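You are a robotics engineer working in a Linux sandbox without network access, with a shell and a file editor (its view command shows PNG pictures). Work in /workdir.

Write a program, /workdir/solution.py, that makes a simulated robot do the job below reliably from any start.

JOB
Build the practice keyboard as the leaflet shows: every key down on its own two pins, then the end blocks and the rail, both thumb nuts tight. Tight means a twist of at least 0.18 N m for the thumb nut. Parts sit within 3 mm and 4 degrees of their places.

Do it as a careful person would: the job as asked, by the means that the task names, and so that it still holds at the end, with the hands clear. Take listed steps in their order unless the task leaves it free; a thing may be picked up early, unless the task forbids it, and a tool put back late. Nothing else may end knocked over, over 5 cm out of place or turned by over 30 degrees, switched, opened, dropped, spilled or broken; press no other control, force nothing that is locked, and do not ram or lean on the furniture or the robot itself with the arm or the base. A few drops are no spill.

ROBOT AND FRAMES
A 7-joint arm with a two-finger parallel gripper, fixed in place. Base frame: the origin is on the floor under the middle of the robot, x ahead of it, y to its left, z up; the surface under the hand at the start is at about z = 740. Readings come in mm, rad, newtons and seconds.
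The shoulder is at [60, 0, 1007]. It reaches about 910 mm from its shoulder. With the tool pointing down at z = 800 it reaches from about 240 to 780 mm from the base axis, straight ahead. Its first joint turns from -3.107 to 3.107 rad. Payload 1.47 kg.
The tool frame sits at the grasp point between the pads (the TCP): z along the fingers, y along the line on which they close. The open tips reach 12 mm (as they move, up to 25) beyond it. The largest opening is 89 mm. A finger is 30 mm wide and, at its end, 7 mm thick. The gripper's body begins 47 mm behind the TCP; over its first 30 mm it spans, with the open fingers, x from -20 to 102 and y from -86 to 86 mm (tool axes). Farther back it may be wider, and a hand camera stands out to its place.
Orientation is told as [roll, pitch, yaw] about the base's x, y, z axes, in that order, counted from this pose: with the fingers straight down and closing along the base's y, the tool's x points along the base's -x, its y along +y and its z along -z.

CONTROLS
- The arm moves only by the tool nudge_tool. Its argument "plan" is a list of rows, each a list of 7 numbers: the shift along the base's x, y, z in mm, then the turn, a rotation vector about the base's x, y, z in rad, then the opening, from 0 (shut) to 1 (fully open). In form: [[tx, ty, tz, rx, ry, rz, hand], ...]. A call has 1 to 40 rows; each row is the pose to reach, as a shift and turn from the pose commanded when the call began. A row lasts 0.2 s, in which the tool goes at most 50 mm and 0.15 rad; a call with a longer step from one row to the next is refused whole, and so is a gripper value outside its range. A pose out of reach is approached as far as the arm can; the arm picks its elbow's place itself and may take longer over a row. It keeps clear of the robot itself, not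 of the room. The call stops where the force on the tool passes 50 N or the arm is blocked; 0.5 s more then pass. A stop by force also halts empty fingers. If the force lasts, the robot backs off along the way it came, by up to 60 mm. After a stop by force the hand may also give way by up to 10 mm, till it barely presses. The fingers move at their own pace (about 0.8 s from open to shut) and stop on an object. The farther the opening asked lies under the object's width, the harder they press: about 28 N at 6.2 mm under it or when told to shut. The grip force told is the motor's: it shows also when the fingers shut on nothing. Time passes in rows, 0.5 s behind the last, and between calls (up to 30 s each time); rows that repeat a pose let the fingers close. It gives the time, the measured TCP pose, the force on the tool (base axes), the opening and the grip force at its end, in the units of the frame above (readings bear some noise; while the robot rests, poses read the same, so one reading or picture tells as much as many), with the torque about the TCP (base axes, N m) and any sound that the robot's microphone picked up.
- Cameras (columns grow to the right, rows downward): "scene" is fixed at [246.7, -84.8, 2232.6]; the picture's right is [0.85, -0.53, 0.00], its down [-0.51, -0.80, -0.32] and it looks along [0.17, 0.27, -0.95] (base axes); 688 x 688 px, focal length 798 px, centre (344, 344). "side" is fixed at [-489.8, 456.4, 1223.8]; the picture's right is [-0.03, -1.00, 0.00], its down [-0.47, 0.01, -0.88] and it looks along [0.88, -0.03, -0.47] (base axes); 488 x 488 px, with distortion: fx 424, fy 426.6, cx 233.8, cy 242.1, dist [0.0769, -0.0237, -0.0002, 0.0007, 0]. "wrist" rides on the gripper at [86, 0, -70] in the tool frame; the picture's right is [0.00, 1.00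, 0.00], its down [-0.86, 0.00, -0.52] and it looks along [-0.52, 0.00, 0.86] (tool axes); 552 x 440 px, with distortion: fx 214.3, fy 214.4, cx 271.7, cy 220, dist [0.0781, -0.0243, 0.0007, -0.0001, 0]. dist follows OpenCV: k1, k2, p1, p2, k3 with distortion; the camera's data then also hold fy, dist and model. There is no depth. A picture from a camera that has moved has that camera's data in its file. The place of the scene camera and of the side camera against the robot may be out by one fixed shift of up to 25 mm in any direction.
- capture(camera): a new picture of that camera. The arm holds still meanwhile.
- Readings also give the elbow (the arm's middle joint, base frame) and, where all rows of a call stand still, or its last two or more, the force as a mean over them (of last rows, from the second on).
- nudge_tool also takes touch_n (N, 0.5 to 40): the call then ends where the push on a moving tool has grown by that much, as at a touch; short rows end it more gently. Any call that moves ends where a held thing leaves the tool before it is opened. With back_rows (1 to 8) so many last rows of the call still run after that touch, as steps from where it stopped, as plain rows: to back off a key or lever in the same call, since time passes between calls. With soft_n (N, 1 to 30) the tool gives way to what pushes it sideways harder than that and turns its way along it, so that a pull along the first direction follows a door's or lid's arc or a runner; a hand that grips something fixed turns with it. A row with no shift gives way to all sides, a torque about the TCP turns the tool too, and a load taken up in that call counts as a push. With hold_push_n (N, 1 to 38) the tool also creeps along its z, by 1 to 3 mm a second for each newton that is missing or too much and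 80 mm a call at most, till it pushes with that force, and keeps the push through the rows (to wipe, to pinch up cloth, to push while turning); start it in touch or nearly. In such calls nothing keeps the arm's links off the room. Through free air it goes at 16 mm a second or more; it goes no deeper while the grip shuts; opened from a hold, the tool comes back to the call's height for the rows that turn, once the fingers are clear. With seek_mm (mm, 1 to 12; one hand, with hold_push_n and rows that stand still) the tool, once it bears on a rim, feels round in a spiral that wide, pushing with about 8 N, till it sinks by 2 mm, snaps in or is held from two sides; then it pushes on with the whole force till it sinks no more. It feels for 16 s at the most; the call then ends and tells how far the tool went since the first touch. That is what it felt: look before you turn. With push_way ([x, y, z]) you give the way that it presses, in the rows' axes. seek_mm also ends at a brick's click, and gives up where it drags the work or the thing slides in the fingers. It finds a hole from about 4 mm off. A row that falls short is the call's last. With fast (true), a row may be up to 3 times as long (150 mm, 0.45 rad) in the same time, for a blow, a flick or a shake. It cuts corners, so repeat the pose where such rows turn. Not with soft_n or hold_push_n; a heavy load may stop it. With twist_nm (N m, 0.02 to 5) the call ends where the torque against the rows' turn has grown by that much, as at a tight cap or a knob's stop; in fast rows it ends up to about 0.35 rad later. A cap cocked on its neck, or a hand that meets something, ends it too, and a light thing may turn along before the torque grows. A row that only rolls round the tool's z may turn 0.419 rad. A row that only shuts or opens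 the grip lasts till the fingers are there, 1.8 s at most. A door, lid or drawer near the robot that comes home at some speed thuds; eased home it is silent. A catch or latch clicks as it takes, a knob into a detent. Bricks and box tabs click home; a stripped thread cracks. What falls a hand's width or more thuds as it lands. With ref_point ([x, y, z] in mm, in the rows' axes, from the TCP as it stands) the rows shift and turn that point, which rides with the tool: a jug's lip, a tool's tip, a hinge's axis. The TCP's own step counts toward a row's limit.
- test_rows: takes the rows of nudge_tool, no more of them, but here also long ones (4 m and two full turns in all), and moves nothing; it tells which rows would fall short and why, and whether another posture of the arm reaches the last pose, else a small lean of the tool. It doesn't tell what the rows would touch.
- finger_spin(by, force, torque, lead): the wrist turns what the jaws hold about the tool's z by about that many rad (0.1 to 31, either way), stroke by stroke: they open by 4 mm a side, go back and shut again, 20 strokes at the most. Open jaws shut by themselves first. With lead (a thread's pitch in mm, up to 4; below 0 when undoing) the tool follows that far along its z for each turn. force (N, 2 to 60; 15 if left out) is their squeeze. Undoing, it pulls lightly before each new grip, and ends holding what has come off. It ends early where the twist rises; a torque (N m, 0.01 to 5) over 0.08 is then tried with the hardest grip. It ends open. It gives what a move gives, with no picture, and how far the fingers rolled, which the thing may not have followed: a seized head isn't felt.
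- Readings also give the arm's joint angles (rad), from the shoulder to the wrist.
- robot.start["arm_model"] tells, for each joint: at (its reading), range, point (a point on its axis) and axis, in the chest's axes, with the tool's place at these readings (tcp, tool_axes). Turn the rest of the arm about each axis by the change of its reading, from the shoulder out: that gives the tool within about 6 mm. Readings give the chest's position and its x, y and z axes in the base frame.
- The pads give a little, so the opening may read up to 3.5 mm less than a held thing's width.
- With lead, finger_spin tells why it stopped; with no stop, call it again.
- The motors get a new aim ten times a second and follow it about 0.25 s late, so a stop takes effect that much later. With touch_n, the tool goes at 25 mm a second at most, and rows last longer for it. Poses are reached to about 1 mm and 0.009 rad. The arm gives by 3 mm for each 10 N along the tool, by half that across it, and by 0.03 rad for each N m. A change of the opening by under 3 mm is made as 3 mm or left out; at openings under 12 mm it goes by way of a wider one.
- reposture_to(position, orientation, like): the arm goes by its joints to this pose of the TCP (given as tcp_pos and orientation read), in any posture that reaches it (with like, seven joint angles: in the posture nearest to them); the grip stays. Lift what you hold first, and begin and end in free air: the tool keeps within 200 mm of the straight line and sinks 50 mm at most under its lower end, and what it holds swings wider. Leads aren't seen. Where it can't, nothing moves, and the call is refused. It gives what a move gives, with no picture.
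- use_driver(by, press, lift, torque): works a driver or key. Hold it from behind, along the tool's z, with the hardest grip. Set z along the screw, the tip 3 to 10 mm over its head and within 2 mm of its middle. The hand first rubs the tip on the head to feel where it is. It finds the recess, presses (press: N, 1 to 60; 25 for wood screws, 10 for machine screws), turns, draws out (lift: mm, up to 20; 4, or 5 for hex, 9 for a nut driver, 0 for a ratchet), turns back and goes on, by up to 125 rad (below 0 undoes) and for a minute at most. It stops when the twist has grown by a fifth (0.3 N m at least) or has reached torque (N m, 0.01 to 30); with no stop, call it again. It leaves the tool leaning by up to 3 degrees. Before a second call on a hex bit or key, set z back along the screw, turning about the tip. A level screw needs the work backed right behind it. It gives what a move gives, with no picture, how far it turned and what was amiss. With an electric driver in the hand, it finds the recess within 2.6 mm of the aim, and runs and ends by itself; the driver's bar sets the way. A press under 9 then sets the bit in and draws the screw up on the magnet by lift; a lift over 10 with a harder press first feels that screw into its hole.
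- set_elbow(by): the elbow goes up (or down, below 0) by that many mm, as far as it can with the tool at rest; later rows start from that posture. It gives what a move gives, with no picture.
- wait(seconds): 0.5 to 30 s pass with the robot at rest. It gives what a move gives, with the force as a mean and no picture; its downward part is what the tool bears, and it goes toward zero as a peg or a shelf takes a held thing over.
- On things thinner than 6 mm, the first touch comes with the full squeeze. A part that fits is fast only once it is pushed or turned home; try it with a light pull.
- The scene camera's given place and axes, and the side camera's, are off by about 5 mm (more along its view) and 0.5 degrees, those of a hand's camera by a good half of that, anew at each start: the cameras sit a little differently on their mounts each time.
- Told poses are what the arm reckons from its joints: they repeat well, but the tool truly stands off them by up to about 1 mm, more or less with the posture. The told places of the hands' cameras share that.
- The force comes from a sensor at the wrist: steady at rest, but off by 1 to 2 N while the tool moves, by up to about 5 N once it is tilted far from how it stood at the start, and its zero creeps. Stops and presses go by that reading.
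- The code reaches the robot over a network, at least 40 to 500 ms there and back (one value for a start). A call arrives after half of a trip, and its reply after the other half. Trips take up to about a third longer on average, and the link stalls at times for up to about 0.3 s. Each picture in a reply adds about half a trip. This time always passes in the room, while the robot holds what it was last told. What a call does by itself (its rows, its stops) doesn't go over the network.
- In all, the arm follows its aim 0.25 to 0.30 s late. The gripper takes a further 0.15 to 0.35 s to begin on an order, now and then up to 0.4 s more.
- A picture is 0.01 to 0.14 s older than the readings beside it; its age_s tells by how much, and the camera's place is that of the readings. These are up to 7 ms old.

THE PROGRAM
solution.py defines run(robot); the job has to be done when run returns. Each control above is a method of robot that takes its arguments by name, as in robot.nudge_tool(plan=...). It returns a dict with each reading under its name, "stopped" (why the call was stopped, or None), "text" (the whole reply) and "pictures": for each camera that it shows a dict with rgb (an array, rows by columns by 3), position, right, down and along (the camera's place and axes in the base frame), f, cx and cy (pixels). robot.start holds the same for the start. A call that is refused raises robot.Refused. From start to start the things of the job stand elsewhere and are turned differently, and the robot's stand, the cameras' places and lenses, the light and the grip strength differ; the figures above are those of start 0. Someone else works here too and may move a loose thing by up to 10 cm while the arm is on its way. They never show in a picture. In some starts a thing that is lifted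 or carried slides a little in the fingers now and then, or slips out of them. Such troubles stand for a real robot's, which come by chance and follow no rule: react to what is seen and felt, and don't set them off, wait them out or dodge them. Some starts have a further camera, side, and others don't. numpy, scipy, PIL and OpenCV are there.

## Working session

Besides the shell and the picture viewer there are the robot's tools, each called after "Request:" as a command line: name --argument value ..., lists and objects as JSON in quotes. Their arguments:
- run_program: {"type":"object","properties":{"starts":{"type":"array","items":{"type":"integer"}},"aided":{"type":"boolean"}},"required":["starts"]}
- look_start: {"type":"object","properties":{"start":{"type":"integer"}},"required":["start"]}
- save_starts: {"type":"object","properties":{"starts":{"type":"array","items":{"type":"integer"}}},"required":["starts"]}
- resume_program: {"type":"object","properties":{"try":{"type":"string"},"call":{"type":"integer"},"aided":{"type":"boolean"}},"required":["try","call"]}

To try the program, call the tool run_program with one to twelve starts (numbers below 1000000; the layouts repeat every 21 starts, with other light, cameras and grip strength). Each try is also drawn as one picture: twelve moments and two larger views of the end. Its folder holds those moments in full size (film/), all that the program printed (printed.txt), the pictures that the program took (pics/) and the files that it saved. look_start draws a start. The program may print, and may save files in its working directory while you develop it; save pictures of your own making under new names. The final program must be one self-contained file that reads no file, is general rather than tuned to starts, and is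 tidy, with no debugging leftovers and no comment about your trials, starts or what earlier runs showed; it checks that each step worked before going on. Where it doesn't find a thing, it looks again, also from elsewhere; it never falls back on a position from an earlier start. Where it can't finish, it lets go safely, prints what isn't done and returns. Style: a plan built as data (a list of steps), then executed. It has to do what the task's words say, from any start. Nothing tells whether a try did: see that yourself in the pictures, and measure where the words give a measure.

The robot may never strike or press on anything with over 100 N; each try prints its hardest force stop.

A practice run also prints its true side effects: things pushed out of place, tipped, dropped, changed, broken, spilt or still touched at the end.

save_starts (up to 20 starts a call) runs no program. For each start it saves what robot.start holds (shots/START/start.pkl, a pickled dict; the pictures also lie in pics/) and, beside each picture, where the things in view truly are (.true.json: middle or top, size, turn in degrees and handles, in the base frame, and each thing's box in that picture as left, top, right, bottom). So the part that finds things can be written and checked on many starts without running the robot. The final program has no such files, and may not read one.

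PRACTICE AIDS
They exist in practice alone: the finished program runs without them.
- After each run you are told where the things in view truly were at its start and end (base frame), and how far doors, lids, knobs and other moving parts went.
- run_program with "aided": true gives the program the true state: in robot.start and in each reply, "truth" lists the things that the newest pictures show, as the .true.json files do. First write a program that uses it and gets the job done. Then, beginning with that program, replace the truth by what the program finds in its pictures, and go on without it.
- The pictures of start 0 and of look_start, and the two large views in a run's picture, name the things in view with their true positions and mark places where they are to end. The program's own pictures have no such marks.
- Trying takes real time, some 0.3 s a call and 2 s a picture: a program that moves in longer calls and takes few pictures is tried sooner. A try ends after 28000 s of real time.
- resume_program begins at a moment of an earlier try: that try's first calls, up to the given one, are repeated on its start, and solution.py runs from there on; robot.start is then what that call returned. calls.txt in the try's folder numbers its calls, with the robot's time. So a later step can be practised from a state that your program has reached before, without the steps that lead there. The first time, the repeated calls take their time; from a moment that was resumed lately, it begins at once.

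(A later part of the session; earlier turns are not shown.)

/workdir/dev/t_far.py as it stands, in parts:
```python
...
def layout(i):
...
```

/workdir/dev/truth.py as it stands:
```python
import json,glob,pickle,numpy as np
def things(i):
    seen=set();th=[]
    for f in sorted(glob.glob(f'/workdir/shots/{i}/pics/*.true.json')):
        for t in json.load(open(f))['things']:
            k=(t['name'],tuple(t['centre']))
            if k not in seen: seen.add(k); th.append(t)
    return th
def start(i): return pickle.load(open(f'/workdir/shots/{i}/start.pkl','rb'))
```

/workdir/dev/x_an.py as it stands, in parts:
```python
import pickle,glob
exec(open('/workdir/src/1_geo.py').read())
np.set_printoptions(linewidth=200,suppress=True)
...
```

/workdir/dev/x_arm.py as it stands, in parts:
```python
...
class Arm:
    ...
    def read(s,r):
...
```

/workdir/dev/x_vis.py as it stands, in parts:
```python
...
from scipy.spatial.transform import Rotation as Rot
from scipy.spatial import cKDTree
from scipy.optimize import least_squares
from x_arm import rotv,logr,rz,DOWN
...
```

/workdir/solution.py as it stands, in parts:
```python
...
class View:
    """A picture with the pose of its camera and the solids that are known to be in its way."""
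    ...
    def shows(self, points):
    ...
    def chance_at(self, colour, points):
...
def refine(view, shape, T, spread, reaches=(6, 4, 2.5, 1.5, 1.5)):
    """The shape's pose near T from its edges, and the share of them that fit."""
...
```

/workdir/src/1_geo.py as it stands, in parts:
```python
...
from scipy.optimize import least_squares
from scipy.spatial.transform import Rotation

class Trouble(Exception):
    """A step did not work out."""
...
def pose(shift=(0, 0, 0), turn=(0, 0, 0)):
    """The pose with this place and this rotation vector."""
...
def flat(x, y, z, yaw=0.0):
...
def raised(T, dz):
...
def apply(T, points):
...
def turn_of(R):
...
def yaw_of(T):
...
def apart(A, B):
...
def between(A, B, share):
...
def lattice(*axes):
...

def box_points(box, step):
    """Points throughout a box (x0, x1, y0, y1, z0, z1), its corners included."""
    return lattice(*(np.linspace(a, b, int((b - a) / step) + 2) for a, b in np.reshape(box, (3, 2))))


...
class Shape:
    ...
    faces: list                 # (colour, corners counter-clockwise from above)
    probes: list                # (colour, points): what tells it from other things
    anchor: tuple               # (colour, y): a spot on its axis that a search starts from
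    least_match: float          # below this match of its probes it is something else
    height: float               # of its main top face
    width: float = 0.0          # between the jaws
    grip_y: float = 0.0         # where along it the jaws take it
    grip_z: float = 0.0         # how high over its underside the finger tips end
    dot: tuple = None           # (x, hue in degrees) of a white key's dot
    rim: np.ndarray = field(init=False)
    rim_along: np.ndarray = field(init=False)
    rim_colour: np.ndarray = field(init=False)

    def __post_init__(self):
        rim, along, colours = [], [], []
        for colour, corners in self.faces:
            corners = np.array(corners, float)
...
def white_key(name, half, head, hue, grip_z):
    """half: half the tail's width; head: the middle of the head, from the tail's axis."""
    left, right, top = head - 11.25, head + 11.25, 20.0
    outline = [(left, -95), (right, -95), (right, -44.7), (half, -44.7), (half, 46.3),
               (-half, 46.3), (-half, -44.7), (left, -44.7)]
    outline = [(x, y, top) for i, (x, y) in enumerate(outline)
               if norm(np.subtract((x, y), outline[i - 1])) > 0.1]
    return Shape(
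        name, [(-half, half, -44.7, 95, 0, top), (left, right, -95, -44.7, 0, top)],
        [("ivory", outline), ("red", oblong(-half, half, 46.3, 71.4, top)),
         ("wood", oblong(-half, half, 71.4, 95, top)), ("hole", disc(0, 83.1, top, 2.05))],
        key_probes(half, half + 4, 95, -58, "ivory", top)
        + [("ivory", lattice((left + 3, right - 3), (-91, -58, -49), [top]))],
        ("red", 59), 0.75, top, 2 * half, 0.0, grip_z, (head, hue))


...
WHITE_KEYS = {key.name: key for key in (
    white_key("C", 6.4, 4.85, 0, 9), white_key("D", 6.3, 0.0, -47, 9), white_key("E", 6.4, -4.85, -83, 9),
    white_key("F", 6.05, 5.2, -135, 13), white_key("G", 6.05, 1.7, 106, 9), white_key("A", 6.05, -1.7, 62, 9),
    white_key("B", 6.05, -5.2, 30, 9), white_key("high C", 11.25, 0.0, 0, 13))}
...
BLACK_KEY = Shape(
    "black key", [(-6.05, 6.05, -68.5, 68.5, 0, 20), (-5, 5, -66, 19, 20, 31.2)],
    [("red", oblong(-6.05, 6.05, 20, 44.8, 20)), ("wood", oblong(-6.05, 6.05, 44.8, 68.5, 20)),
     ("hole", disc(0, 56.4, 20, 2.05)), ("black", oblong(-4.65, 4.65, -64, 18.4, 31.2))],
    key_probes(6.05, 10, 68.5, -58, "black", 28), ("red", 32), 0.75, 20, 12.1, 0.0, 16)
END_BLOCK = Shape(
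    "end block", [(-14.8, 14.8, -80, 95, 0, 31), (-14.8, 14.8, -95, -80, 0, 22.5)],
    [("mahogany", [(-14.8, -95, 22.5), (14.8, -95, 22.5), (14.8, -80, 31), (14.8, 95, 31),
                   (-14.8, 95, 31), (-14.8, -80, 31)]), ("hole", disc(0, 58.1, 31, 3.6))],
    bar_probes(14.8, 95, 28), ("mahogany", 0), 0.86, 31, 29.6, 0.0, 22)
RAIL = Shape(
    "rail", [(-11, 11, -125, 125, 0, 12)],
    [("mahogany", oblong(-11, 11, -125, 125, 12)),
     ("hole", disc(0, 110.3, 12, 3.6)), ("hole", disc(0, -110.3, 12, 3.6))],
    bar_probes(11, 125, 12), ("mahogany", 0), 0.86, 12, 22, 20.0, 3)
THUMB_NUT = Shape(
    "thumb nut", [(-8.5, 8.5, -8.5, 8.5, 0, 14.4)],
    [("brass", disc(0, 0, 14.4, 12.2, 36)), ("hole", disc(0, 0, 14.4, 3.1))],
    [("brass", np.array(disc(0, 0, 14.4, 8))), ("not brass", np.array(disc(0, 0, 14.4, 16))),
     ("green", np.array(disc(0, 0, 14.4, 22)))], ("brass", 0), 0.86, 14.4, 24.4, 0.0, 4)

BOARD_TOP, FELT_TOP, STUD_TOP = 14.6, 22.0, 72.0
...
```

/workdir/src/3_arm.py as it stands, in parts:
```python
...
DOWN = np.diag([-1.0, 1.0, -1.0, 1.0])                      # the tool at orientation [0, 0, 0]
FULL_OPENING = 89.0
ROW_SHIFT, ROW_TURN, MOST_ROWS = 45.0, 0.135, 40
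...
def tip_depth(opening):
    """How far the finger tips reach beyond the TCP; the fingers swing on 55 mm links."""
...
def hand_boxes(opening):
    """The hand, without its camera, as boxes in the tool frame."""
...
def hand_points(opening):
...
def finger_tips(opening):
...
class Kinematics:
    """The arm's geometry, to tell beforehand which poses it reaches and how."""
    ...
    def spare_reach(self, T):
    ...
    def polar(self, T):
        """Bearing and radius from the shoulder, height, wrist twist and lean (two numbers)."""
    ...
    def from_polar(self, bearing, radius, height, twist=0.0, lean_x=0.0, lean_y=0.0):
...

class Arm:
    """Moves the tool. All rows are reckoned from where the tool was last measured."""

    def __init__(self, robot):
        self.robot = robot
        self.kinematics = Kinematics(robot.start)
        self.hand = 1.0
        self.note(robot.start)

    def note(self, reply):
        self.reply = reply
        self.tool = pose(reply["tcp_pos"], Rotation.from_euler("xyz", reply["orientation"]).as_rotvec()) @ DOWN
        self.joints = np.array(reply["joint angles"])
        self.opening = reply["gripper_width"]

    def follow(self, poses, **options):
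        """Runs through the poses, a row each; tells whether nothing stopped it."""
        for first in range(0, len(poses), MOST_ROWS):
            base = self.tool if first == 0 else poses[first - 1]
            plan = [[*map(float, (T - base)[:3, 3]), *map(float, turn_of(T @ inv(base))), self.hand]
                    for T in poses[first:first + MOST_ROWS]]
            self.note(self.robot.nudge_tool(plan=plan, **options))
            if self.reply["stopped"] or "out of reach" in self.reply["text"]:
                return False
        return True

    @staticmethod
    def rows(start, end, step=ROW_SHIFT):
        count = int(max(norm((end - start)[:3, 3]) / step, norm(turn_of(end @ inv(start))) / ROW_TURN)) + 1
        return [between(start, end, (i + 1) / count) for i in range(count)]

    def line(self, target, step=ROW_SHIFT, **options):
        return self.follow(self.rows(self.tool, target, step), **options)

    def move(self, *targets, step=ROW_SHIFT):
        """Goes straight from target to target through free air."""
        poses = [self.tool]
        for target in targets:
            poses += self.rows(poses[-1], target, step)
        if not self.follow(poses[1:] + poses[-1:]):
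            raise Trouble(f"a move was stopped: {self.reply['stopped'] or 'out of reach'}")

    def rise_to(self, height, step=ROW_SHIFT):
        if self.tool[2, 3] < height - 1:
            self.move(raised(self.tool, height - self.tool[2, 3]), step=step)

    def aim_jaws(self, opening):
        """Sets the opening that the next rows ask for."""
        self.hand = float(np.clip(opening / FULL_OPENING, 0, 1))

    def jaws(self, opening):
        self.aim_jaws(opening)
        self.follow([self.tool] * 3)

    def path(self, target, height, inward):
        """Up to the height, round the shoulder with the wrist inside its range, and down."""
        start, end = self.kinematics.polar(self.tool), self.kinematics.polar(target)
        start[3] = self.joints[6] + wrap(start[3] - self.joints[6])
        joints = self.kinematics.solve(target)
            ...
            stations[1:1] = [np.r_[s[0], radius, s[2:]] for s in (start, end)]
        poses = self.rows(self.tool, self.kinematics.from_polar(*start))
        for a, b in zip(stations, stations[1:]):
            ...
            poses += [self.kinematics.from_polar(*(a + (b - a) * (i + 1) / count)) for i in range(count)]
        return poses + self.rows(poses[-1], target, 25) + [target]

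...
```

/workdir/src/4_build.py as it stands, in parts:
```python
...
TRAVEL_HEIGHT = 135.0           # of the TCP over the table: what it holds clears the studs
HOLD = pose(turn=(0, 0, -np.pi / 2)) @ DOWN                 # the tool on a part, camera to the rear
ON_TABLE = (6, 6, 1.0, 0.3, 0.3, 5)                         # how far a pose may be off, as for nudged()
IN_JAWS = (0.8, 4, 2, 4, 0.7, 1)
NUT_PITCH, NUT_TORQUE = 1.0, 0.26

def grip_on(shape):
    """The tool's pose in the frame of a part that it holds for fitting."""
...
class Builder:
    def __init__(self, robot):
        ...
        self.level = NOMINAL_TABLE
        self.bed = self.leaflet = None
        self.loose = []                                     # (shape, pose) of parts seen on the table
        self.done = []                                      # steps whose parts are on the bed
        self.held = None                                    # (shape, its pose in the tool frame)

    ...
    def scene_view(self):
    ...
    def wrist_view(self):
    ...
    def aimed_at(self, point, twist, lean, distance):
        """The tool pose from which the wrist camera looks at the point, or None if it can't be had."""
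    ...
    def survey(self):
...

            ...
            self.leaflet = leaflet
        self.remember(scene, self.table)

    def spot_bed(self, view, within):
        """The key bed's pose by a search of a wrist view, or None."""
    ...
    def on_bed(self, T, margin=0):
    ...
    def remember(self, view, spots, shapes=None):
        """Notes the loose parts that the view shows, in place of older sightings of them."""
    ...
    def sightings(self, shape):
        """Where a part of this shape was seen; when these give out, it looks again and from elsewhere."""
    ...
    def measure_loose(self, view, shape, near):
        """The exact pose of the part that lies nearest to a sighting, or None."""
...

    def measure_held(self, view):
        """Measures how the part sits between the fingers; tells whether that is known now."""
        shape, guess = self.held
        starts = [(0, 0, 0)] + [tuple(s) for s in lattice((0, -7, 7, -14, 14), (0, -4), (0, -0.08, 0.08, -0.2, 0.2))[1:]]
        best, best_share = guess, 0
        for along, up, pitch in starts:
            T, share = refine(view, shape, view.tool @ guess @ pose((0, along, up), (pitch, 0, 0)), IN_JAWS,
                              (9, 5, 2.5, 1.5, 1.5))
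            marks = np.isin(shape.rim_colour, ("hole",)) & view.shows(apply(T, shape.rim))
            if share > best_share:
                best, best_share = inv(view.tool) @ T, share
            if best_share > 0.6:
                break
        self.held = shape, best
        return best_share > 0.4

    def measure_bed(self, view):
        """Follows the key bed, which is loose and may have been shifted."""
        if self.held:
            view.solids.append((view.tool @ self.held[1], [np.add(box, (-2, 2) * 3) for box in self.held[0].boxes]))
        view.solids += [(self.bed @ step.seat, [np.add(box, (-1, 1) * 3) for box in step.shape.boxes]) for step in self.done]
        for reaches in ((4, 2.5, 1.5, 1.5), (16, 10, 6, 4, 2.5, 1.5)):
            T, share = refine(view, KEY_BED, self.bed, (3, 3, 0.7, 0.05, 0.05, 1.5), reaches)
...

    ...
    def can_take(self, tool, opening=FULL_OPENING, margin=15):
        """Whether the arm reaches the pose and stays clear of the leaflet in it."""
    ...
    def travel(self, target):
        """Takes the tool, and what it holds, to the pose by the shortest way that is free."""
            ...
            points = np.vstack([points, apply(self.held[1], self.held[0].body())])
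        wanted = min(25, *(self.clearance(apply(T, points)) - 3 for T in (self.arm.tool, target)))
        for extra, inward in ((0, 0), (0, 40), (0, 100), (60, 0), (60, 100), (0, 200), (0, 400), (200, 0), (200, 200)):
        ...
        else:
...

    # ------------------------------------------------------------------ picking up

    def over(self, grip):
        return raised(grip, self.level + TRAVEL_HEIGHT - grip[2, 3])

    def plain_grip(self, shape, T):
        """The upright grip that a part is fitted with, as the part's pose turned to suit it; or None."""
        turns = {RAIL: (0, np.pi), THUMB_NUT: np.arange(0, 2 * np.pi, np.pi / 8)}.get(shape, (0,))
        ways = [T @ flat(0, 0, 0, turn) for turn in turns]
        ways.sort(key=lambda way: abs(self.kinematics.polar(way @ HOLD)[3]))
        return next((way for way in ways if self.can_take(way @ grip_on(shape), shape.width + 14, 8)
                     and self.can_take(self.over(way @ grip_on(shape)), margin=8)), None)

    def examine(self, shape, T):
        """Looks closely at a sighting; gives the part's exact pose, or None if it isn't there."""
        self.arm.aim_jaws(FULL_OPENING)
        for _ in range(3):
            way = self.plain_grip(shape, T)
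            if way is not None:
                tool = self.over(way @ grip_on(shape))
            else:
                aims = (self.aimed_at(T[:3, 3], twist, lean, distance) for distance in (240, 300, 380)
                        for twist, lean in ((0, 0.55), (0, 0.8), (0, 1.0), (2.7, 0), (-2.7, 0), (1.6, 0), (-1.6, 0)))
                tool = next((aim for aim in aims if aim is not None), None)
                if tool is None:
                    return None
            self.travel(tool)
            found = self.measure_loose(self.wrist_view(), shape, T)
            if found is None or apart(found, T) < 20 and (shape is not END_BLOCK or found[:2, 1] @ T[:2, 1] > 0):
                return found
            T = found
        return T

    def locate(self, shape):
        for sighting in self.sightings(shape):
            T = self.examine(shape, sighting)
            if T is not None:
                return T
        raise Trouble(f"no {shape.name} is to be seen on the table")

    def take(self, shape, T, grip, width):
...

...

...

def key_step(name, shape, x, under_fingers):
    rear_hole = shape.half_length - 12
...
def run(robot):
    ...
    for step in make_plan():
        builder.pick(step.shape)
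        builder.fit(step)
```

Request:
run_program --starts '[16]'

```text
start 16: the program ran to its end; ended at 96 s after 61 calls; force stops 0; side effects: none; picture: runs/009_start16/film.png
truly, at the start (base frame, mm): key bed middle [496.0, 19.0, 776.0], turned -92.0 degrees; red dot piano key middle [409.0, 281.0, 750.0], turned 177.0 degrees; orange dot piano key middle [240.0, -169.0, 750.0], turned 6.0 degrees; yellow dot piano key middle [361.0, -290.0, 750.0], turned -12.0 degrees; green dot piano key middle [596.0, 269.0, 750.0], turned -176.0 degrees; blue dot piano key middle [284.0, 306.0, 750.0], turned -12.0 degrees; purple dot piano key middle [487.0, -282.0, 750.0], turned -6.0 degrees; pink dot piano key middle [470.0, 265.0, 750.0], turned -174.0 degrees; wide red dot piano key middle [437.0, -479.0, 750.0], turned 117.0 degrees; black piano key middle [354.0, 229.0, 755.0], turned 178.0 degrees; black piano key middle [534.0, 263.0, 755.0], turned -167.0 degrees; black piano key middle [298.0, -296.0, 755.0], turned -5.0 degrees; black piano key middle [567.0, -244.0, 755.0], turned -26.0 degrees; black piano key middle [423.0, -231.0, 755.0], turned -2.0 degrees; end block middle [538.0, 455.0, 755.0], turned 121.0 degrees; end block middle [609.0, -421.0, 755.0], turned -28.0 degrees
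truly, at the end (base frame, mm): key bed middle [496.0, 19.0, 776.0], turned -92.0 degrees; red dot piano key middle [409.0, 281.0, 750.0], turned 177.0 degrees; orange dot piano key middle [240.0, -169.0, 750.0], turned 6.0 degrees; yellow dot piano key middle [361.0, -290.0, 750.0], turned -12.0 degrees; green dot piano key middle [596.0, 269.0, 750.0], turned -176.0 degrees; blue dot piano key middle [284.0, 306.0, 750.0], turned -12.0 degrees; purple dot piano key middle [487.0, -282.0, 750.0], turned -6.0 degrees; pink dot piano key middle [470.0, 265.0, 750.0], turned -174.0 degrees; wide red dot piano key middle [437.0, -479.0, 750.0], turned 117.0 degrees; black piano key middle [354.0, 229.0, 755.0], turned 178.0 degrees; black piano key middle [534.0, 263.0, 755.0], turned -167.0 degrees; black piano key middle [298.0, -296.0, 755.0], turned -5.0 degrees; black piano key middle [567.0, -244.0, 755.0], turned -26.0 degrees; black piano key middle [423.0, -231.0, 755.0], turned -2.0 degrees; end block middle [538.0, 455.0, 755.0], turned 121.0 degrees; end block middle [609.0, -421.0, 755.0], turned -28.0 degrees
3mm 2cr mean [ 0.03 -0.16  0.13  2.24  0.08  0.3 ] sd [0.31 0.35 0.21 0.69 0.91 1.76] yaw [-2 -1 -1  0  5  1  0  0 -2  1  0  1]
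3mm 2cr still mean [ 0.01 -0.06  0.14  2.01 -0.59  0.75] sd [0.3  0.27 0.25 1.94 1.94 2.47] yaw [ 1  4  1 -3 -3  2 -3  4  1  3  0  2]
6mm 5cr mean [-0.11 -0.26 -0.32  2.8  -0.94 -0.27] sd [0.19 0.34 0.17 0.67 1.22 1.94] yaw [ 0  0  1  1  0 -3 -1 -3 -3  3  0  3]
12mm 10cr mean [ 0.04 -0.07 -0.04  0.72 -1.48 -1.03] sd [0.32 0.43 0.41 2.23 2.04 2.66] yaw [ 0 -1  2  4 -2  3 -4 -3  0 -4 -4 -4]
yaw only 4 mean [ 0.33 -0.12  0.29  2.5  -2.97  0.39] sd [0.21 0.25 0.15 0.94 1.73 2.28] yaw [ 1 -1 -2  2  2 -2 -5  1  3  3  1  1]
```

```bash
cd /workdir
python3 - <<'EOF'
import re
p='/workdir/src/3_arm.py'; s=open(p).read()
a=s.index('class Arm:'); b=s.index('    def path(self')
s=s[:a]+'''class Arm:
    """Moves the tool. tool is where it was measured, aim where it is commanded to be."""

    def __init__(self, robot):
        self.robot = robot
        self.kinematics = Kinematics(robot.start)
        self.hand = 1.0
        self.note(robot.start)

    def note(self, reply):
        self.reply = reply
        self.tool = pose(reply["tcp_pos"], Rotation.from_euler("xyz", reply["orientation"]).as_rotvec()) @ DOWN
        self.aim = self.tool
        self.joints = np.array(reply["joint angles"])
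        self.opening = reply["gripper_width"]

    def follow(self, poses, **options):
        """Runs through the poses, a row each; tells whether nothing stopped it."""
        for first in range(0, len(poses), MOST_ROWS):
            rows = poses[first:first + MOST_ROWS]
            plan = [[*map(float, (T - self.aim)[:3, 3]), *map(float, turn_of(T @ inv(self.aim))), self.hand]
                    for T in rows]
            self.note(self.robot.nudge_tool(plan=plan, **options))
            if self.reply["stopped"] or "out of reach" in self.reply["text"]:
                return False
            if norm((self.tool - rows[-1])[:3, 3]) < 2.5 and norm(turn_of(self.tool @ inv(rows[-1]))) < 0.02:
                self.aim = between(rows[-1], self.tool, 0.25)
        return True

    @staticmethod
    def rows(start, end, step=ROW_SHIFT):
        count = int(max(norm((end - start)[:3, 3]) / step, norm(turn_of(end @ inv(start))) / ROW_TURN)) + 1
        return [between(start, end, (i + 1) / count) for i in range(count)]

    def move(self, *targets, step=ROW_SHIFT):
        """Goes straight from target to target through free air."""
        poses = [self.aim]
        for target in targets:
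            poses += self.rows(poses[-1], target, step)
        if not self.follow(poses[1:]):
            raise Trouble(f"a move was stopped: {self.reply['stopped'] or 'out of reach'}")

    def feel_to(self, target, force, step=5.0):
        """Goes straight to the target; tells whether it got there without a touch of that force."""
        return self.follow(self.rows(self.aim, target, step), touch_n=force)

    def rise_to(self, height, step=ROW_SHIFT):
        if self.aim[2, 3] < height - 1:
            self.move(raised(self.aim, height - self.aim[2, 3]), step=step)

    def settle(self, target, spots, within):
        """Closes in on the target till the spots (tool frame) are that near to their places.

        The arm leaves out steps of under a millimetre or half a degree, so it backs off and
        comes in again, a little differently each time.
        """
        for k in range(14):
            miss = norm((apply(target, spots) - apply(self.tool, spots))[:, :2], axis=1)
            if (miss < np.multiply(within, 1 + 0.05 * k)).all() and abs((self.tool - target)[2, 3]) < 1.2:
                return
            away = pose((2.2 * np.cos(2.4 * k), 2.2 * np.sin(2.4 * k), 1.5)) @ target
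            self.move(away @ pose(turn=(0, 0, (0.013 + 0.001 * k) * (-1) ** k)), target, step=10)

    def aim_jaws(self, opening):
        """Sets the opening that the next rows ask for."""
        self.hand = float(np.clip(opening / FULL_OPENING, 0, 1))

    def jaws(self, opening):
        self.aim_jaws(opening)
        self.follow([self.aim] * 2)

'''+s[b:]
s=s.replace("start, end = self.kinematics.polar(self.tool), self.kinematics.polar(target)","start, end = self.kinematics.polar(self.aim), self.kinematics.polar(target)")
s=s.replace("poses = self.rows(self.tool, self.kinematics.from_polar(*start))","poses = self.rows(self.aim, self.kinematics.from_polar(*start))")
s=s.replace("return poses + self.rows(poses[-1], target, 25) + [target]","return poses + self.rows(poses[-1], target, 25)")
open(p,'w').write(s)

p='/workdir/src/4_build.py'; s=open(p).read()
a=s.index('    def measure_held(self'); b=s.index('    def measure_bed(self')
s=s[:a]+'''    def measure_held(self, view):
        """Measures how the part sits between the fingers."""
        shape, guess = self.held
        if self.arm.opening < 6:
            self.held = None
            raise Trouble("it has slipped out of the fingers")
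        T, share = refine(view, shape, view.tool @ guess, UNSLIPPED)
        best, best_share = T, share + 0.12
        starts = sorted(lattice((0, -7, 7, -14, 14), (0, -4), (0, -0.08, 0.08, -0.2, 0.2)), key=lambda s: norm(s * (1, 2, 80)))
        for along, up, pitch in starts:
            T, share = refine(view, shape, view.tool @ guess @ pose((0, along, up), (pitch, 0, 0)), IN_JAWS,
                              (9, 5, 2.5, 1.5, 1.5))
            slip = inv(best) @ T
            if share > best_share or share > best_share - 0.14 and (abs(turn_of(slip)[0]) > 0.035 or abs(slip[2, 3]) > 3):
                best, best_share = T, share
            if best_share > 0.7:
                break
        if best_share < 0.45:
            raise Trouble("it is not to be seen between the fingers")
        self.held = shape, inv(view.tool) @ best

'''+s[b:]
a=s.index('    # ------------------------------------------------------------------ picking up'); b=s.index('def key_step(')
s=s[:a]+'''    # ------------------------------------------------------------------ picking up

    def over(self, tool):
        """The pose at travel height from which the tool comes down to this one."""
        station = self.kinematics.polar(tool)
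        station[2] = max(station[2], self.level + TRAVEL_HEIGHT)
        while self.kinematics.spare_reach(self.kinematics.from_polar(*station)) < 9 and station[1] > 400:
            station[1] -= 5
        return self.kinematics.from_polar(*station)

    def crowding(self, view, tool, opening):
        """The share of the table under the low parts of the hand that the view shows taken up."""
        points = apply(tool, np.vstack([box_points(box, 6) for box in hand_boxes(opening + 3)]))
        points = points[points[:, 2] < self.level + 33]
        points[:, 2] = self.level
        return np.mean(view.shows(points) * view.chance_at("not green", points))

    def can_grip(self, tool, opening):
        return all(self.can_take(T, opening, 8) for T in (tool, raised(tool, 35), self.over(tool)))

    def plain_grips(self, shape, T):
        """The upright grips that the part can be fitted with, each as the part's pose turned to suit it."""
        turns = {RAIL: (0, np.pi), THUMB_NUT: np.arange(0, 2 * np.pi, np.pi / 8)}.get(shape, (0,))
        ways = sorted((T @ flat(0, 0, 0, turn) for turn in turns), key=lambda way: abs(self.kinematics.polar(way @ HOLD)[3]))
        return (way for way in ways if self.can_grip(way @ grip_on(shape), shape.width + PLAY))

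    def reaching_grip(self, view, shape, T):
        """A grip for a part that is too far off or too hemmed in for a plain one.

        The hand takes it by an end and leans; where that is not enough it comes a little askew,
        and the jaws turn the part as they shut. Gives the tool's pose, the opening, the width
        that is gripped, and how the part is going to sit in the hand.
        """
        end = max(shape.half_length - 20, 0)
        holds = [(0, y, shape.width) for y in {end, -end, end / 2, 0}]
        if shape.dot:
            holds = [(0, y, shape.width) for y in (end, end / 2, 0)] + [(shape.dot[0], -end, 22.5)]
        if shape is THUMB_NUT:
            turns, rolls, skews = np.arange(0, 2 * np.pi, np.pi / 12), [0], [0]
        else:
            turns, rolls, skews = (0, np.pi), np.radians(np.arange(-15, 16, 5)), np.radians(np.arange(-42, 43, 7))
        roll_scale = 0.14 if shape is BLACK_KEY else 0.2
        tilts = sorted(product(np.radians(np.arange(0, 61, 6)), rolls, skews),
                       key=lambda tilt: norm(np.divide(tilt, (0.9, roll_scale, 0.4))))
        body, best = shape.body(4), None
        for (lean, roll, skew), (x, y, width), turn in product(tilts, holds, turns):
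            def placed(roll, skew):
                tool = flat(0, 0, 0, turn + skew) @ pose(turn=(0, roll, 0)) @ pose(turn=(lean, 0, 0)) @ HOLD
                tool[:2, 3] = (x, y) - apply(tool, (-5, 0, tip_depth(width) - 8))[:2]
                tool[2, 3] = 3.5 - apply(tool, finger_tips(width))[:, 2].min()
                return tool

            tool = placed(roll, skew)
            if self.kinematics.spare_reach(raised(T @ tool, 35)) < 9:
                continue
            across, sideways, depth = apply(inv(tool), body).T
            sideways = sideways[(np.abs(across) < 22) & (depth < tip_depth(width) + 2)]
            opening = max(np.ptp(sideways), width) + PLAY
            tool = T @ tool @ pose((0, (sideways.max() + sideways.min()) / 2, 0))
            tool = raised(tool, max(0, self.level + 3 - apply(tool, finger_tips(min(opening, FULL_OPENING)))[:, 2].min()))
            if opening > FULL_OPENING or apply(tool, hand_points(opening))[:, 2].min() < self.level + 0.5:
                continue
            crowding = self.crowding(view, tool, opening)
            if (best is None or crowding < best[0] - 0.03) and self.can_grip(tool, opening):
                best = crowding, (tool, opening, width, inv(placed(0, 0)))
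                if crowding < CROWDED:
                    break
        if best is None:
            raise Trouble("it lies out of reach")
        return best[1]

    def examine(self, shape, T):
        """Looks closely at a sighting; gives the part's exact pose, or None if it isn't there, and the view."""
        self.arm.aim_jaws(FULL_OPENING)
        for _ in range(3):
            way = next(self.plain_grips(shape, T), None)
            if way is not None:
                tool = self.over(way @ grip_on(shape))
            else:
                aims = (self.aimed_at(T[:3, 3], twist, lean, distance) for distance in (220, 260, 310, 380)
                        for twist, lean in ((0, 0.55), (0, 0.8), (0, 1.0), (0, 1.2), (2.7, 0), (-2.7, 0), (1.6, 0), (-1.6, 0)))
                tool = next((aim for aim in aims if aim is not None), None)
                if tool is None:
                    return None, None
            self.travel(tool)
            view = self.wrist_view()
            found = self.measure_loose(view, shape, T)
            if found is None or apart(found, T) < 20 and (shape is not END_BLOCK or found[:2, 1] @ T[:2, 1] > 0):
                break
            T = found
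        return found, view

    def locate(self, shape):
        for sighting in self.sightings(shape):
            T, view = self.examine(shape, sighting)
            if T is not None:
                view.solids.append((T, grown(shape.boxes, 2 if shape is not THUMB_NUT else 5)))
                return T, view
        raise Trouble(f"no {shape.name} is to be seen on the table")

    def take(self, shape, T, tool, opening, width, sitting):
        """Shuts the jaws on the part at T with the tool at that pose, and lifts it."""
        self.loose.insert(0, (shape, T))
        self.arm.aim_jaws(opening)
        self.travel(self.over(tool))
        self.arm.move(raised(tool, 35), step=25)
        seen, share = refine(self.wrist_view(), shape, T, ON_TABLE if shape is not THUMB_NUT else ROUND_ON_TABLE)
        if share < 0.45:
            raise Trouble("it is no longer where it was seen")
        tool = flat(*seen[:2, 3], T[2, 3], yaw_of(seen)) @ inv(T) @ tool
        self.arm.move(raised(tool, 33), step=10)
        if not self.arm.feel_to(tool, 6):
            raise Trouble("the fingers met something on their way down")
        self.arm.jaws(0)
        if not width - 5.5 < self.arm.opening < max(width + 2.5, opening - PLAY - 2):
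            raise Trouble(f"the grip is {self.arm.opening:.0f} mm wide instead of {width:.0f}")
        self.loose.pop(0)
        self.held = shape, pose((inv(tool) @ self.arm.tool)[:3, 3] * (-1, 0, -1)) @ sitting
        self.arm.move(raised(self.arm.aim, 10), step=5)
        self.arm.move(raised(tool, 35), self.over(tool), step=25)
        self.measure_held(self.wrist_view())

    def note_free(self, view, near=None):
        """Marks the bare table that the view shows; a close view also unmarks what is taken up."""
        spots = self.table if near is None else self.table[norm(self.table - near[:2, 3], axis=1) < 170]
        points = np.c_[spots, np.full(len(spots), self.level)]
        shown, green = view.shows(points), view.chance_at("green", points) > 0.5
        self.free |= set(map(tuple, spots[shown & green]))
        if near is not None:
            self.free -= set(map(tuple, spots[shown & ~green]))

    def free_spot(self):
        """A bare place on the table where the held part can be laid down and then taken plainly."""
        shape, sitting = self.held
        free = np.array(list(self.free))
        tree = cKDTree(free)
        room = lattice(np.arange(-1, 1.01, 0.2) * (shape.width / 2 + 21),
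                       np.linspace(-1, 1, int(shape.half_length / 4) + 6) * (shape.half_length + 16), [0])
        middles = free[(free % 12 == 0).all(1)]
        options = []
        for x, y in middles:
            bearing, radius = self.kinematics.polar(flat(x, y, 0))[:2]
            if 300 < radius < 690 and not self.on_bed(flat(x, y, 0), 20):
                for turn in np.arange(0, 2 * np.pi, np.pi / 12):
                    options.append(flat(x, y, self.level, bearing + turn))
        taken = [np.mean(tree.query(apply(T, room)[:, :2], distance_upper_bound=3)[0] > 3) for T in options]
        costs = [5000 * share + apart(T, self.arm.tool) + 60 * abs(self.kinematics.polar(T @ inv(sitting))[3])
                 for T, share in zip(options, taken)]
        for index in np.argsort(costs)[:400]:
            T = options[index]
            if taken[index] < 0.1 and self.can_grip(T @ inv(sitting), shape.width + PLAY) and any(
                    True for _ in self.plain_grips(shape, T)):
                return T
        raise Trouble("there is no free place to lay it down")

    def lay_down(self):
        """Lays the held part on a bare place of the table."""
        shape = self.held[0]
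        self.note_free(self.scene_view())
        spot = self.free_spot()
        for _ in range(4):
            self.travel(self.over(spot @ inv(self.held[1])))
            view = self.wrist_view()
            self.measure_held(view)
            view.solids.append((view.tool @ self.held[1], grown(shape.boxes, 5)))
            self.note_free(view, spot)
            planned, spot = spot, self.free_spot()
            if apart(spot, planned) < 40:
                break
        tool = spot @ inv(self.held[1])
        self.travel(self.over(tool))
        self.arm.move(raised(tool, 35), step=25)
        self.arm.feel_to(raised(tool, -0.5), 4)
        self.arm.jaws(self.arm.opening + PLAY)
        self.held = None
        self.loose.insert(0, (shape, spot))
        self.arm.move(raised(self.arm.aim, 35), self.over(tool), step=15)

    def pick(self, shape):
        """Takes a part of this shape in the grip that it is fitted with."""
        for _ in range(3):
            T, view = self.locate(shape)
            for way in self.plain_grips(shape, T):
                tool, opening = way @ grip_on(shape), shape.width + PLAY
                if self.crowding(view, tool, opening) < CROWDED:
                    return self.take(shape, way, tool, opening, shape.width, inv(grip_on(shape)))
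            self.take(shape, T, *self.reaching_grip(view, shape, T))
            self.lay_down()
        raise Trouble("it can't be taken in the grip that it is fitted with")

    # ------------------------------------------------------------------ fitting

    def tool_for(self, step, height):
        """The tool's pose that has the held part over its seat with its underside at this height."""
        return self.bed @ raised(step.seat, height - step.seat[2, 3]) @ inv(self.held[1])

    def held_height(self):
        return apply(inv(self.bed) @ self.arm.tool, self.held[1][:3, 3])[2]

    def measure_both(self):
        view = self.wrist_view()
        self.measure_held(view)
        if not self.measure_bed(view):
            raise Trouble("the key bed is not where it was")

    def lower(self, step):
        """Brings the held part over its pins and lowers it on them as far as the fingers can go."""
        shape = step.shape
        if shape is RAIL or shape is THUMB_NUT:
            turns = (0, np.pi) if shape is RAIL else np.arange(0, 2 * np.pi, np.pi / 2)
            step.seat = min((step.seat @ flat(0, 0, 0, turn) for turn in turns),
                            key=lambda seat: abs(self.kinematics.polar(self.bed @ seat @ HOLD)[3]))
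        self.travel(self.tool_for(step, STUD_TOP + 14))
        self.measure_both()
        hover = step.pin_top + 4
        holes = [(0, y, 0) for y in shape.holes]
        for k in range(7):
            self.arm.move(self.tool_for(step, hover), step=10)
            self.measure_both()
            aside = pose(0.6 * (k > 1) * np.array([np.cos(2.4 * k), np.sin(2.4 * k), 0]))
            self.arm.settle(aside @ self.tool_for(step, hover), apply(self.held[1], holes), (0.4, 0.6)[:len(holes)])
            tips = apply(inv(self.held[1]), finger_tips(self.arm.opening))[:, 2].min()
            lowest = max(step.seat[2, 3] + 1, step.under_fingers + 1.5 - tips)
            if shape is THUMB_NUT:
                lowest = STUD_TOP - 8
            arrived = self.arm.feel_to(raised(self.arm.aim, lowest - self.held_height()), 7, 1.5)
            print(step.name, "reached", round(self.held_height(), 1), "of", round(lowest, 1))
            if arrived or self.held_height() < lowest + 3 or shape is THUMB_NUT:
                return
            self.arm.move(raised(self.arm.aim, hover - self.held_height()), step=4)
        raise Trouble("it does not go on to its pins")

    def let_go(self):
        shape, self.held = self.held[0], None
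        self.arm.jaws(self.arm.opening + 6)
        self.arm.move(raised(self.arm.aim, 20), step=10)
        self.arm.aim_jaws(FULL_OPENING)
        self.arm.rise_to(self.level + TRAVEL_HEIGHT)

    def press_home(self, step):
        """Presses the part down with the shut fingers; gives how high it then stands over its seat."""
        top = max(box[5] for box in step.shape.boxes)
        home = self.bed @ step.seat @ pose((0, 0, top + tip_depth(0))) @ HOLD
        self.arm.aim_jaws(0)
        self.arm.move(raised(home, 45), raised(home, 30), step=12)
        for force in (5, 15):
            self.arm.feel_to(raised(home, -4), force, 3)
            proud = (self.arm.tool - home)[2, 3]
            print(step.name, "proud", round(proud, 1))
            if proud < 1.5:
                break
        self.arm.move(raised(home, 30), step=10)
        return proud

    def fit(self, step):
        self.lower(step)
        if step.shape is THUMB_NUT:
            for _ in range(6):
                self.arm.note(self.robot.finger_spin(by=31, torque=NUT_TORQUE, lead=NUT_PITCH))
                print(self.arm.reply["text"])
        self.let_go()
        view = self.wrist_view()
        self.measure_bed(view)
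        T, share = refine(view, step.shape, self.bed @ step.seat, (2, 2, 4, 3, 1, 2))
        off = inv(self.bed @ step.seat) @ T
        print("   seated", np.round(off[:3, 3], 1), np.round(np.degrees(turn_of(off)), 2), round(share, 2))
        if step.shape is not THUMB_NUT:
            self.press_home(step)
        self.done.append(step)

    def recover(self):
        """After a trouble: frees the hand and takes it up out of the way."""
        if self.held and self.arm.opening > 6:
            self.arm.rise_to(self.level + TRAVEL_HEIGHT, 10)
            self.lay_down()
        self.held = None
        self.arm.jaws(min(self.arm.opening + PLAY, FULL_OPENING))
        self.arm.move(raised(self.arm.aim, 20), self.over(self.arm.aim), step=15)

    def carry_out(self, step):
        for _ in range(4):
            try:
                self.pick(step.shape)
                self.fit(step)
                return True
            except Trouble as trouble:
                print(f"{step.name}: {trouble}")
                self.recover()
        return False


'''+s[b:]
s=s.replace('''        builder.pick(step.shape)
        builder.fit(step)''','''        if not builder.carry_out(step):
            return''')
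s=s.replace('''IN_JAWS = (0.8, 4, 2, 4, 0.7, 1)
''','''ROUND_ON_TABLE = (6, 6, 1.0, 0.3, 0.3, 0.01)
UNSLIPPED = (0.6, 1.5, 0.15, 0.12, 0.3, 0.8)
IN_JAWS = (0.8, 4, 2, 4, 0.7, 1)
PLAY = 12.0                     # how much wider than a part the jaws open
CROWDED = 0.1                   # the share of the table under the fingers that may look taken up
''')
s=s.replace("        self.bed = self.leaflet = None\n","        self.bed = self.leaflet = None\n        self.table = None                                   # a grid of spots on the table\n        self.free = set()                                   # those of them that were seen bare\n")
s=s.replace("[np.add(box, (-2, 2) * 3) for box in self.held[0].boxes]","grown(self.held[0].boxes, 2)").replace("[np.add(box, (-1, 1) * 3) for box in step.shape.boxes]","grown(step.shape.boxes, 1)")
s=s.replace("        self.remember(scene, self.table)\n","        self.remember(scene, self.table)\n        self.note_free(scene)\n")
s=s.replace("for T in (self.arm.tool, target)","for T in (self.arm.aim, target)")
open(p,'w').write(s)

p='/workdir/src/1_geo.py'; s=open(p).read()
s=s.replace("from scipy.spatial.transform","from scipy.spatial import cKDTree\nfrom scipy.spatial.transform")
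s=s.replace('''def box_points(box, step):''','''def grown(boxes, margin):
    return [np.add(box, (-margin, margin) * 3) for box in boxes]


def box_points(box, step):''')
s=s.replace('''    dot: tuple = None ''','''    holes: tuple = ()           # where along it the pins go in; the first goes in first
    dot: tuple = None ''')
s=s.replace("2 * half, 0.0, grip_z, (head, hue))","2 * half, 0.0, grip_z, (83.1, -70), (head, hue))")
s=s.replace("12.1, 0.0, 16)","12.1, -10.0, 16, (56.4, -50))").replace("29.6, 0.0, 22)","29.6, -10.0, 22, (58.1, -55))").replace("22, 20.0, 3)","22, 20.0, 4, (110.3, -110.3))").replace("24.4, 0.0, 4)","24.4, 0.0, 4, (0,))")
open(p,'w').write(s)
EOF
cat > dev/debug.py <<'EOF'


# ---- development patches (not part of the final program)
import pickle as _pk, os as _os, sys as _sys, time as _time
_N=[0]; _LOG=open('log.txt','w'); _print=print
def _log(*a): _print(*a,file=_LOG,flush=True)
def print(*a): _print(*a); _log(*a)
_adjust=adjust
def adjust(views,shape,arrange,spread,reaches):
    T,x,share=_adjust(views,shape,arrange,spread,reaches)
    f=_sys._getframe(1)
    while f.f_code.co_name in('refine','<listcomp>','<genexpr>','<lambda>'): f=f.f_back
    who=f.f_code.co_name
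    v=views[0]
    _log('      fit',getattr(v,'n',-1),who,shape.name,np.round(x,2).tolist(),round(share,2))
    v.__dict__.setdefault('fits',[]).append((who,shape.name,T,share))
    _dump(v)
    return T,x,share
def _dump(v):
    if hasattr(v,'n'):
        B=_B[0]; held=getattr(B,'held',None)
        _pk.dump(dict(pic=v.pic,camera=v.camera,tool=v.tool,green=v.green,solids=v.solids,fits=getattr(v,'fits',[]),bed=getattr(B,'bed',None),level=getattr(B,'level',None),held=held and (held[0].name,held[1]),opening=B.arm.opening),open(f'v{v.n:03d}.pkl','wb'))
_init=View.__init__
def _vinit(self,picture,camera,green,tool=None):
    _init(self,picture,camera,green,tool); _N[0]+=1; self.n=_N[0]; self.green=green
    self.pic={k:v for k,v in picture.items() if k!='rgb'}; self.pic['jpg']=cv2.imencode('.jpg',picture['rgb'],[cv2.IMWRITE_JPEG_QUALITY,97,cv2.IMWRITE_JPEG_SAMPLING_FACTOR,0x111111])[1]; _dump(self)
    f=_sys._getframe(2); _log('    view',self.n,f.f_code.co_name,'t',_B[0].arm.reply['clock'],'call',_C[0])
View.__init__=_vinit
_C=[0]
class _Count:
    def __init__(s,r): s.r=r; s.start=r.start; s.Refused=r.Refused
    def __getattr__(s,n):
        def f(**k): _C[0]+=1; return getattr(s.r,n)(**k)
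        return f
_B=[None]; _binit=Builder.__init__
def _b(self,robot): _B[0]=self; _binit(self,_Count(robot))
Builder.__init__=_b
_note=Arm.note
def _n(self,r):
    _note(self,r)
    std=('clock','tcp_pos','orientation','ft_','gripper_w','finger_f','joint','elbow','chest','mean force','stopped')
    extra=[l for l in r['text'].split('\n') if not l.startswith(std)]
    if r['stopped'] or extra: _log('      !',r['clock'],'call',_C[0],[_sys._getframe(k).f_code.co_name for k in (2,3)],(r['stopped'] or '').replace('the force on the tool changed by as much as was asked','touch').split('; the commanded')[0],extra,np.round(r['tcp_pos'],1),r['ft_force'],r['gripper_width'])
Arm.note=_n
_ti=Trouble.__init__
def _t(self,*a): _ti(self,*a); _log('      TROUBLE',a,_B[0].arm.reply['clock'] if _B[0] else '','call',_C[0])
Trouble.__init__=_t
_settle=Arm.settle
def _s(self,target,spots,within):
    c=_C[0]; _settle(self,target,spots,within); _log('      settle',_C[0]-c,np.round((apply(self.tool,spots)-apply(target,spots))[:,:2],2).tolist())
Arm.settle=_s
_SH={s.name:s for s in [*WHITE_KEYS.values(),BLACK_KEY,END_BLOCK,RAIL,THUMB_NUT]}
_co=Builder.carry_out
def _c(self,step):
    _log('== step',step.name,'call',_C[0],'t',self.arm.reply['clock'],'real',round(_time.time()-_T0))
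    st={k:getattr(self,k) for k in('green','scene_camera','mount','level','bed','leaflet','table','free','kinematics')}
    st['kinematics']=st['kinematics'].__dict__; st['loose']=[(s.name,T) for s,T in self.loose]; st['done']=[d.name for d in self.done]; st['hand']=self.arm.hand
    _pk.dump(st,open(f'state{_C[0]}.pkl','wb'))
    return _co(self,step)
Builder.carry_out=_c; _T0=_time.time()
EOF
cat > dev/build.py <<'EOF'
import sys,glob,pickle,base64,zlib
s=''.join(open(f).read() for f in sorted(glob.glob('/workdir/src/*.py')))
for a in sys.argv[1:]:
    if ':' in a:   # resume:RUN:CALL
        _,r,c=a.split(':'); d=glob.glob(f'/workdir/runs/{int(r):03d}_*')[0]
        s+=f"\n_STATE={base64.b64encode(zlib.compress(open(f'{d}/state{c}.pkl','rb').read()))!r}\n_C[0]={c}\n"+open('/workdir/dev/resume.py').read()
    else: s+=open(f'/workdir/dev/{a}.py').read()
open('/workdir/solution.py','w').write(s)
compile(s,'s','exec')
EOF
cat > dev/resume.py <<'EOF'
import base64 as _b64, zlib as _zl
_st=_pk.loads(_zl.decompress(_b64.b64decode(_STATE)))
Kinematics.__init__=lambda self,start: self.__dict__.update(_st['kinematics'])
_plan=make_plan
make_plan=lambda: [s for s in _plan() if s.name not in _st['done']]
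def _b2(self,robot):
    _B[0]=self; tc,tp=table_colour,told_pose; g=globals(); g['table_colour']=g['told_pose']=lambda x:None
    r=_Count(robot); r.start=dict(r.start,pictures=dict(scene=dict(rgb=0),wrist=dict(rgb=0))); _binit(self,r); g['table_colour'],g['told_pose']=tc,tp
    for k,v in _st.items():
        if k not in('kinematics','hand'): setattr(self,k,v)
    self.loose=[(_SH[n],T) for n,T in _st['loose']]; self.done=[s for s in _plan() if s.name in _st['done']]; self.arm.hand=_st['hand']
Builder.__init__=_b2; Builder.survey=lambda self: None
EOF
python3 dev/build.py debug
```

```text
(no output)
```

Request:
run_program --starts '[16]'

```text
start 16: the program ran to its end; ended at 289 s after 127 calls; force stops 0; side effects: none; picture: runs/010_start16/film.png
truly, at the start (base frame, mm): key bed middle [496.0, 19.0, 776.0], turned -92.0 degrees; red dot piano key middle [409.0, 281.0, 750.0], turned 177.0 degrees; orange dot piano key middle [240.0, -169.0, 750.0], turned 6.0 degrees; yellow dot piano key middle [361.0, -290.0, 750.0], turned -12.0 degrees; green dot piano key middle [596.0, 269.0, 750.0], turned -176.0 degrees; blue dot piano key middle [284.0, 306.0, 750.0], turned -12.0 degrees; purple dot piano key middle [487.0, -282.0, 750.0], turned -6.0 degrees; pink dot piano key middle [470.0, 265.0, 750.0], turned -174.0 degrees; wide red dot piano key middle [437.0, -479.0, 750.0], turned 117.0 degrees; black piano key middle [354.0, 229.0, 755.0], turned 178.0 degrees; black piano key middle [534.0, 263.0, 755.0], turned -167.0 degrees; black piano key middle [298.0, -296.0, 755.0], turned -5.0 degrees; black piano key middle [567.0, -244.0, 755.0], turned -26.0 degrees; black piano key middle [423.0, -231.0, 755.0],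 turned -2.0 degrees; end block middle [538.0, 455.0, 755.0], turned 121.0 degrees; end block middle [609.0, -421.0, 755.0], turned -28.0 degrees
truly, at the end (base frame, mm): 
key C reached 22.5 of 23.0
   seated [0.3 0.2 0.7] [0.56 0.01 0.  ] 1.0
key C proud 0.4
key D: the key bed is not where it was
key D: the way was cut short: out of reach
key D: the way was cut short: out of reach
key D: the way was cut short: out of reach
```

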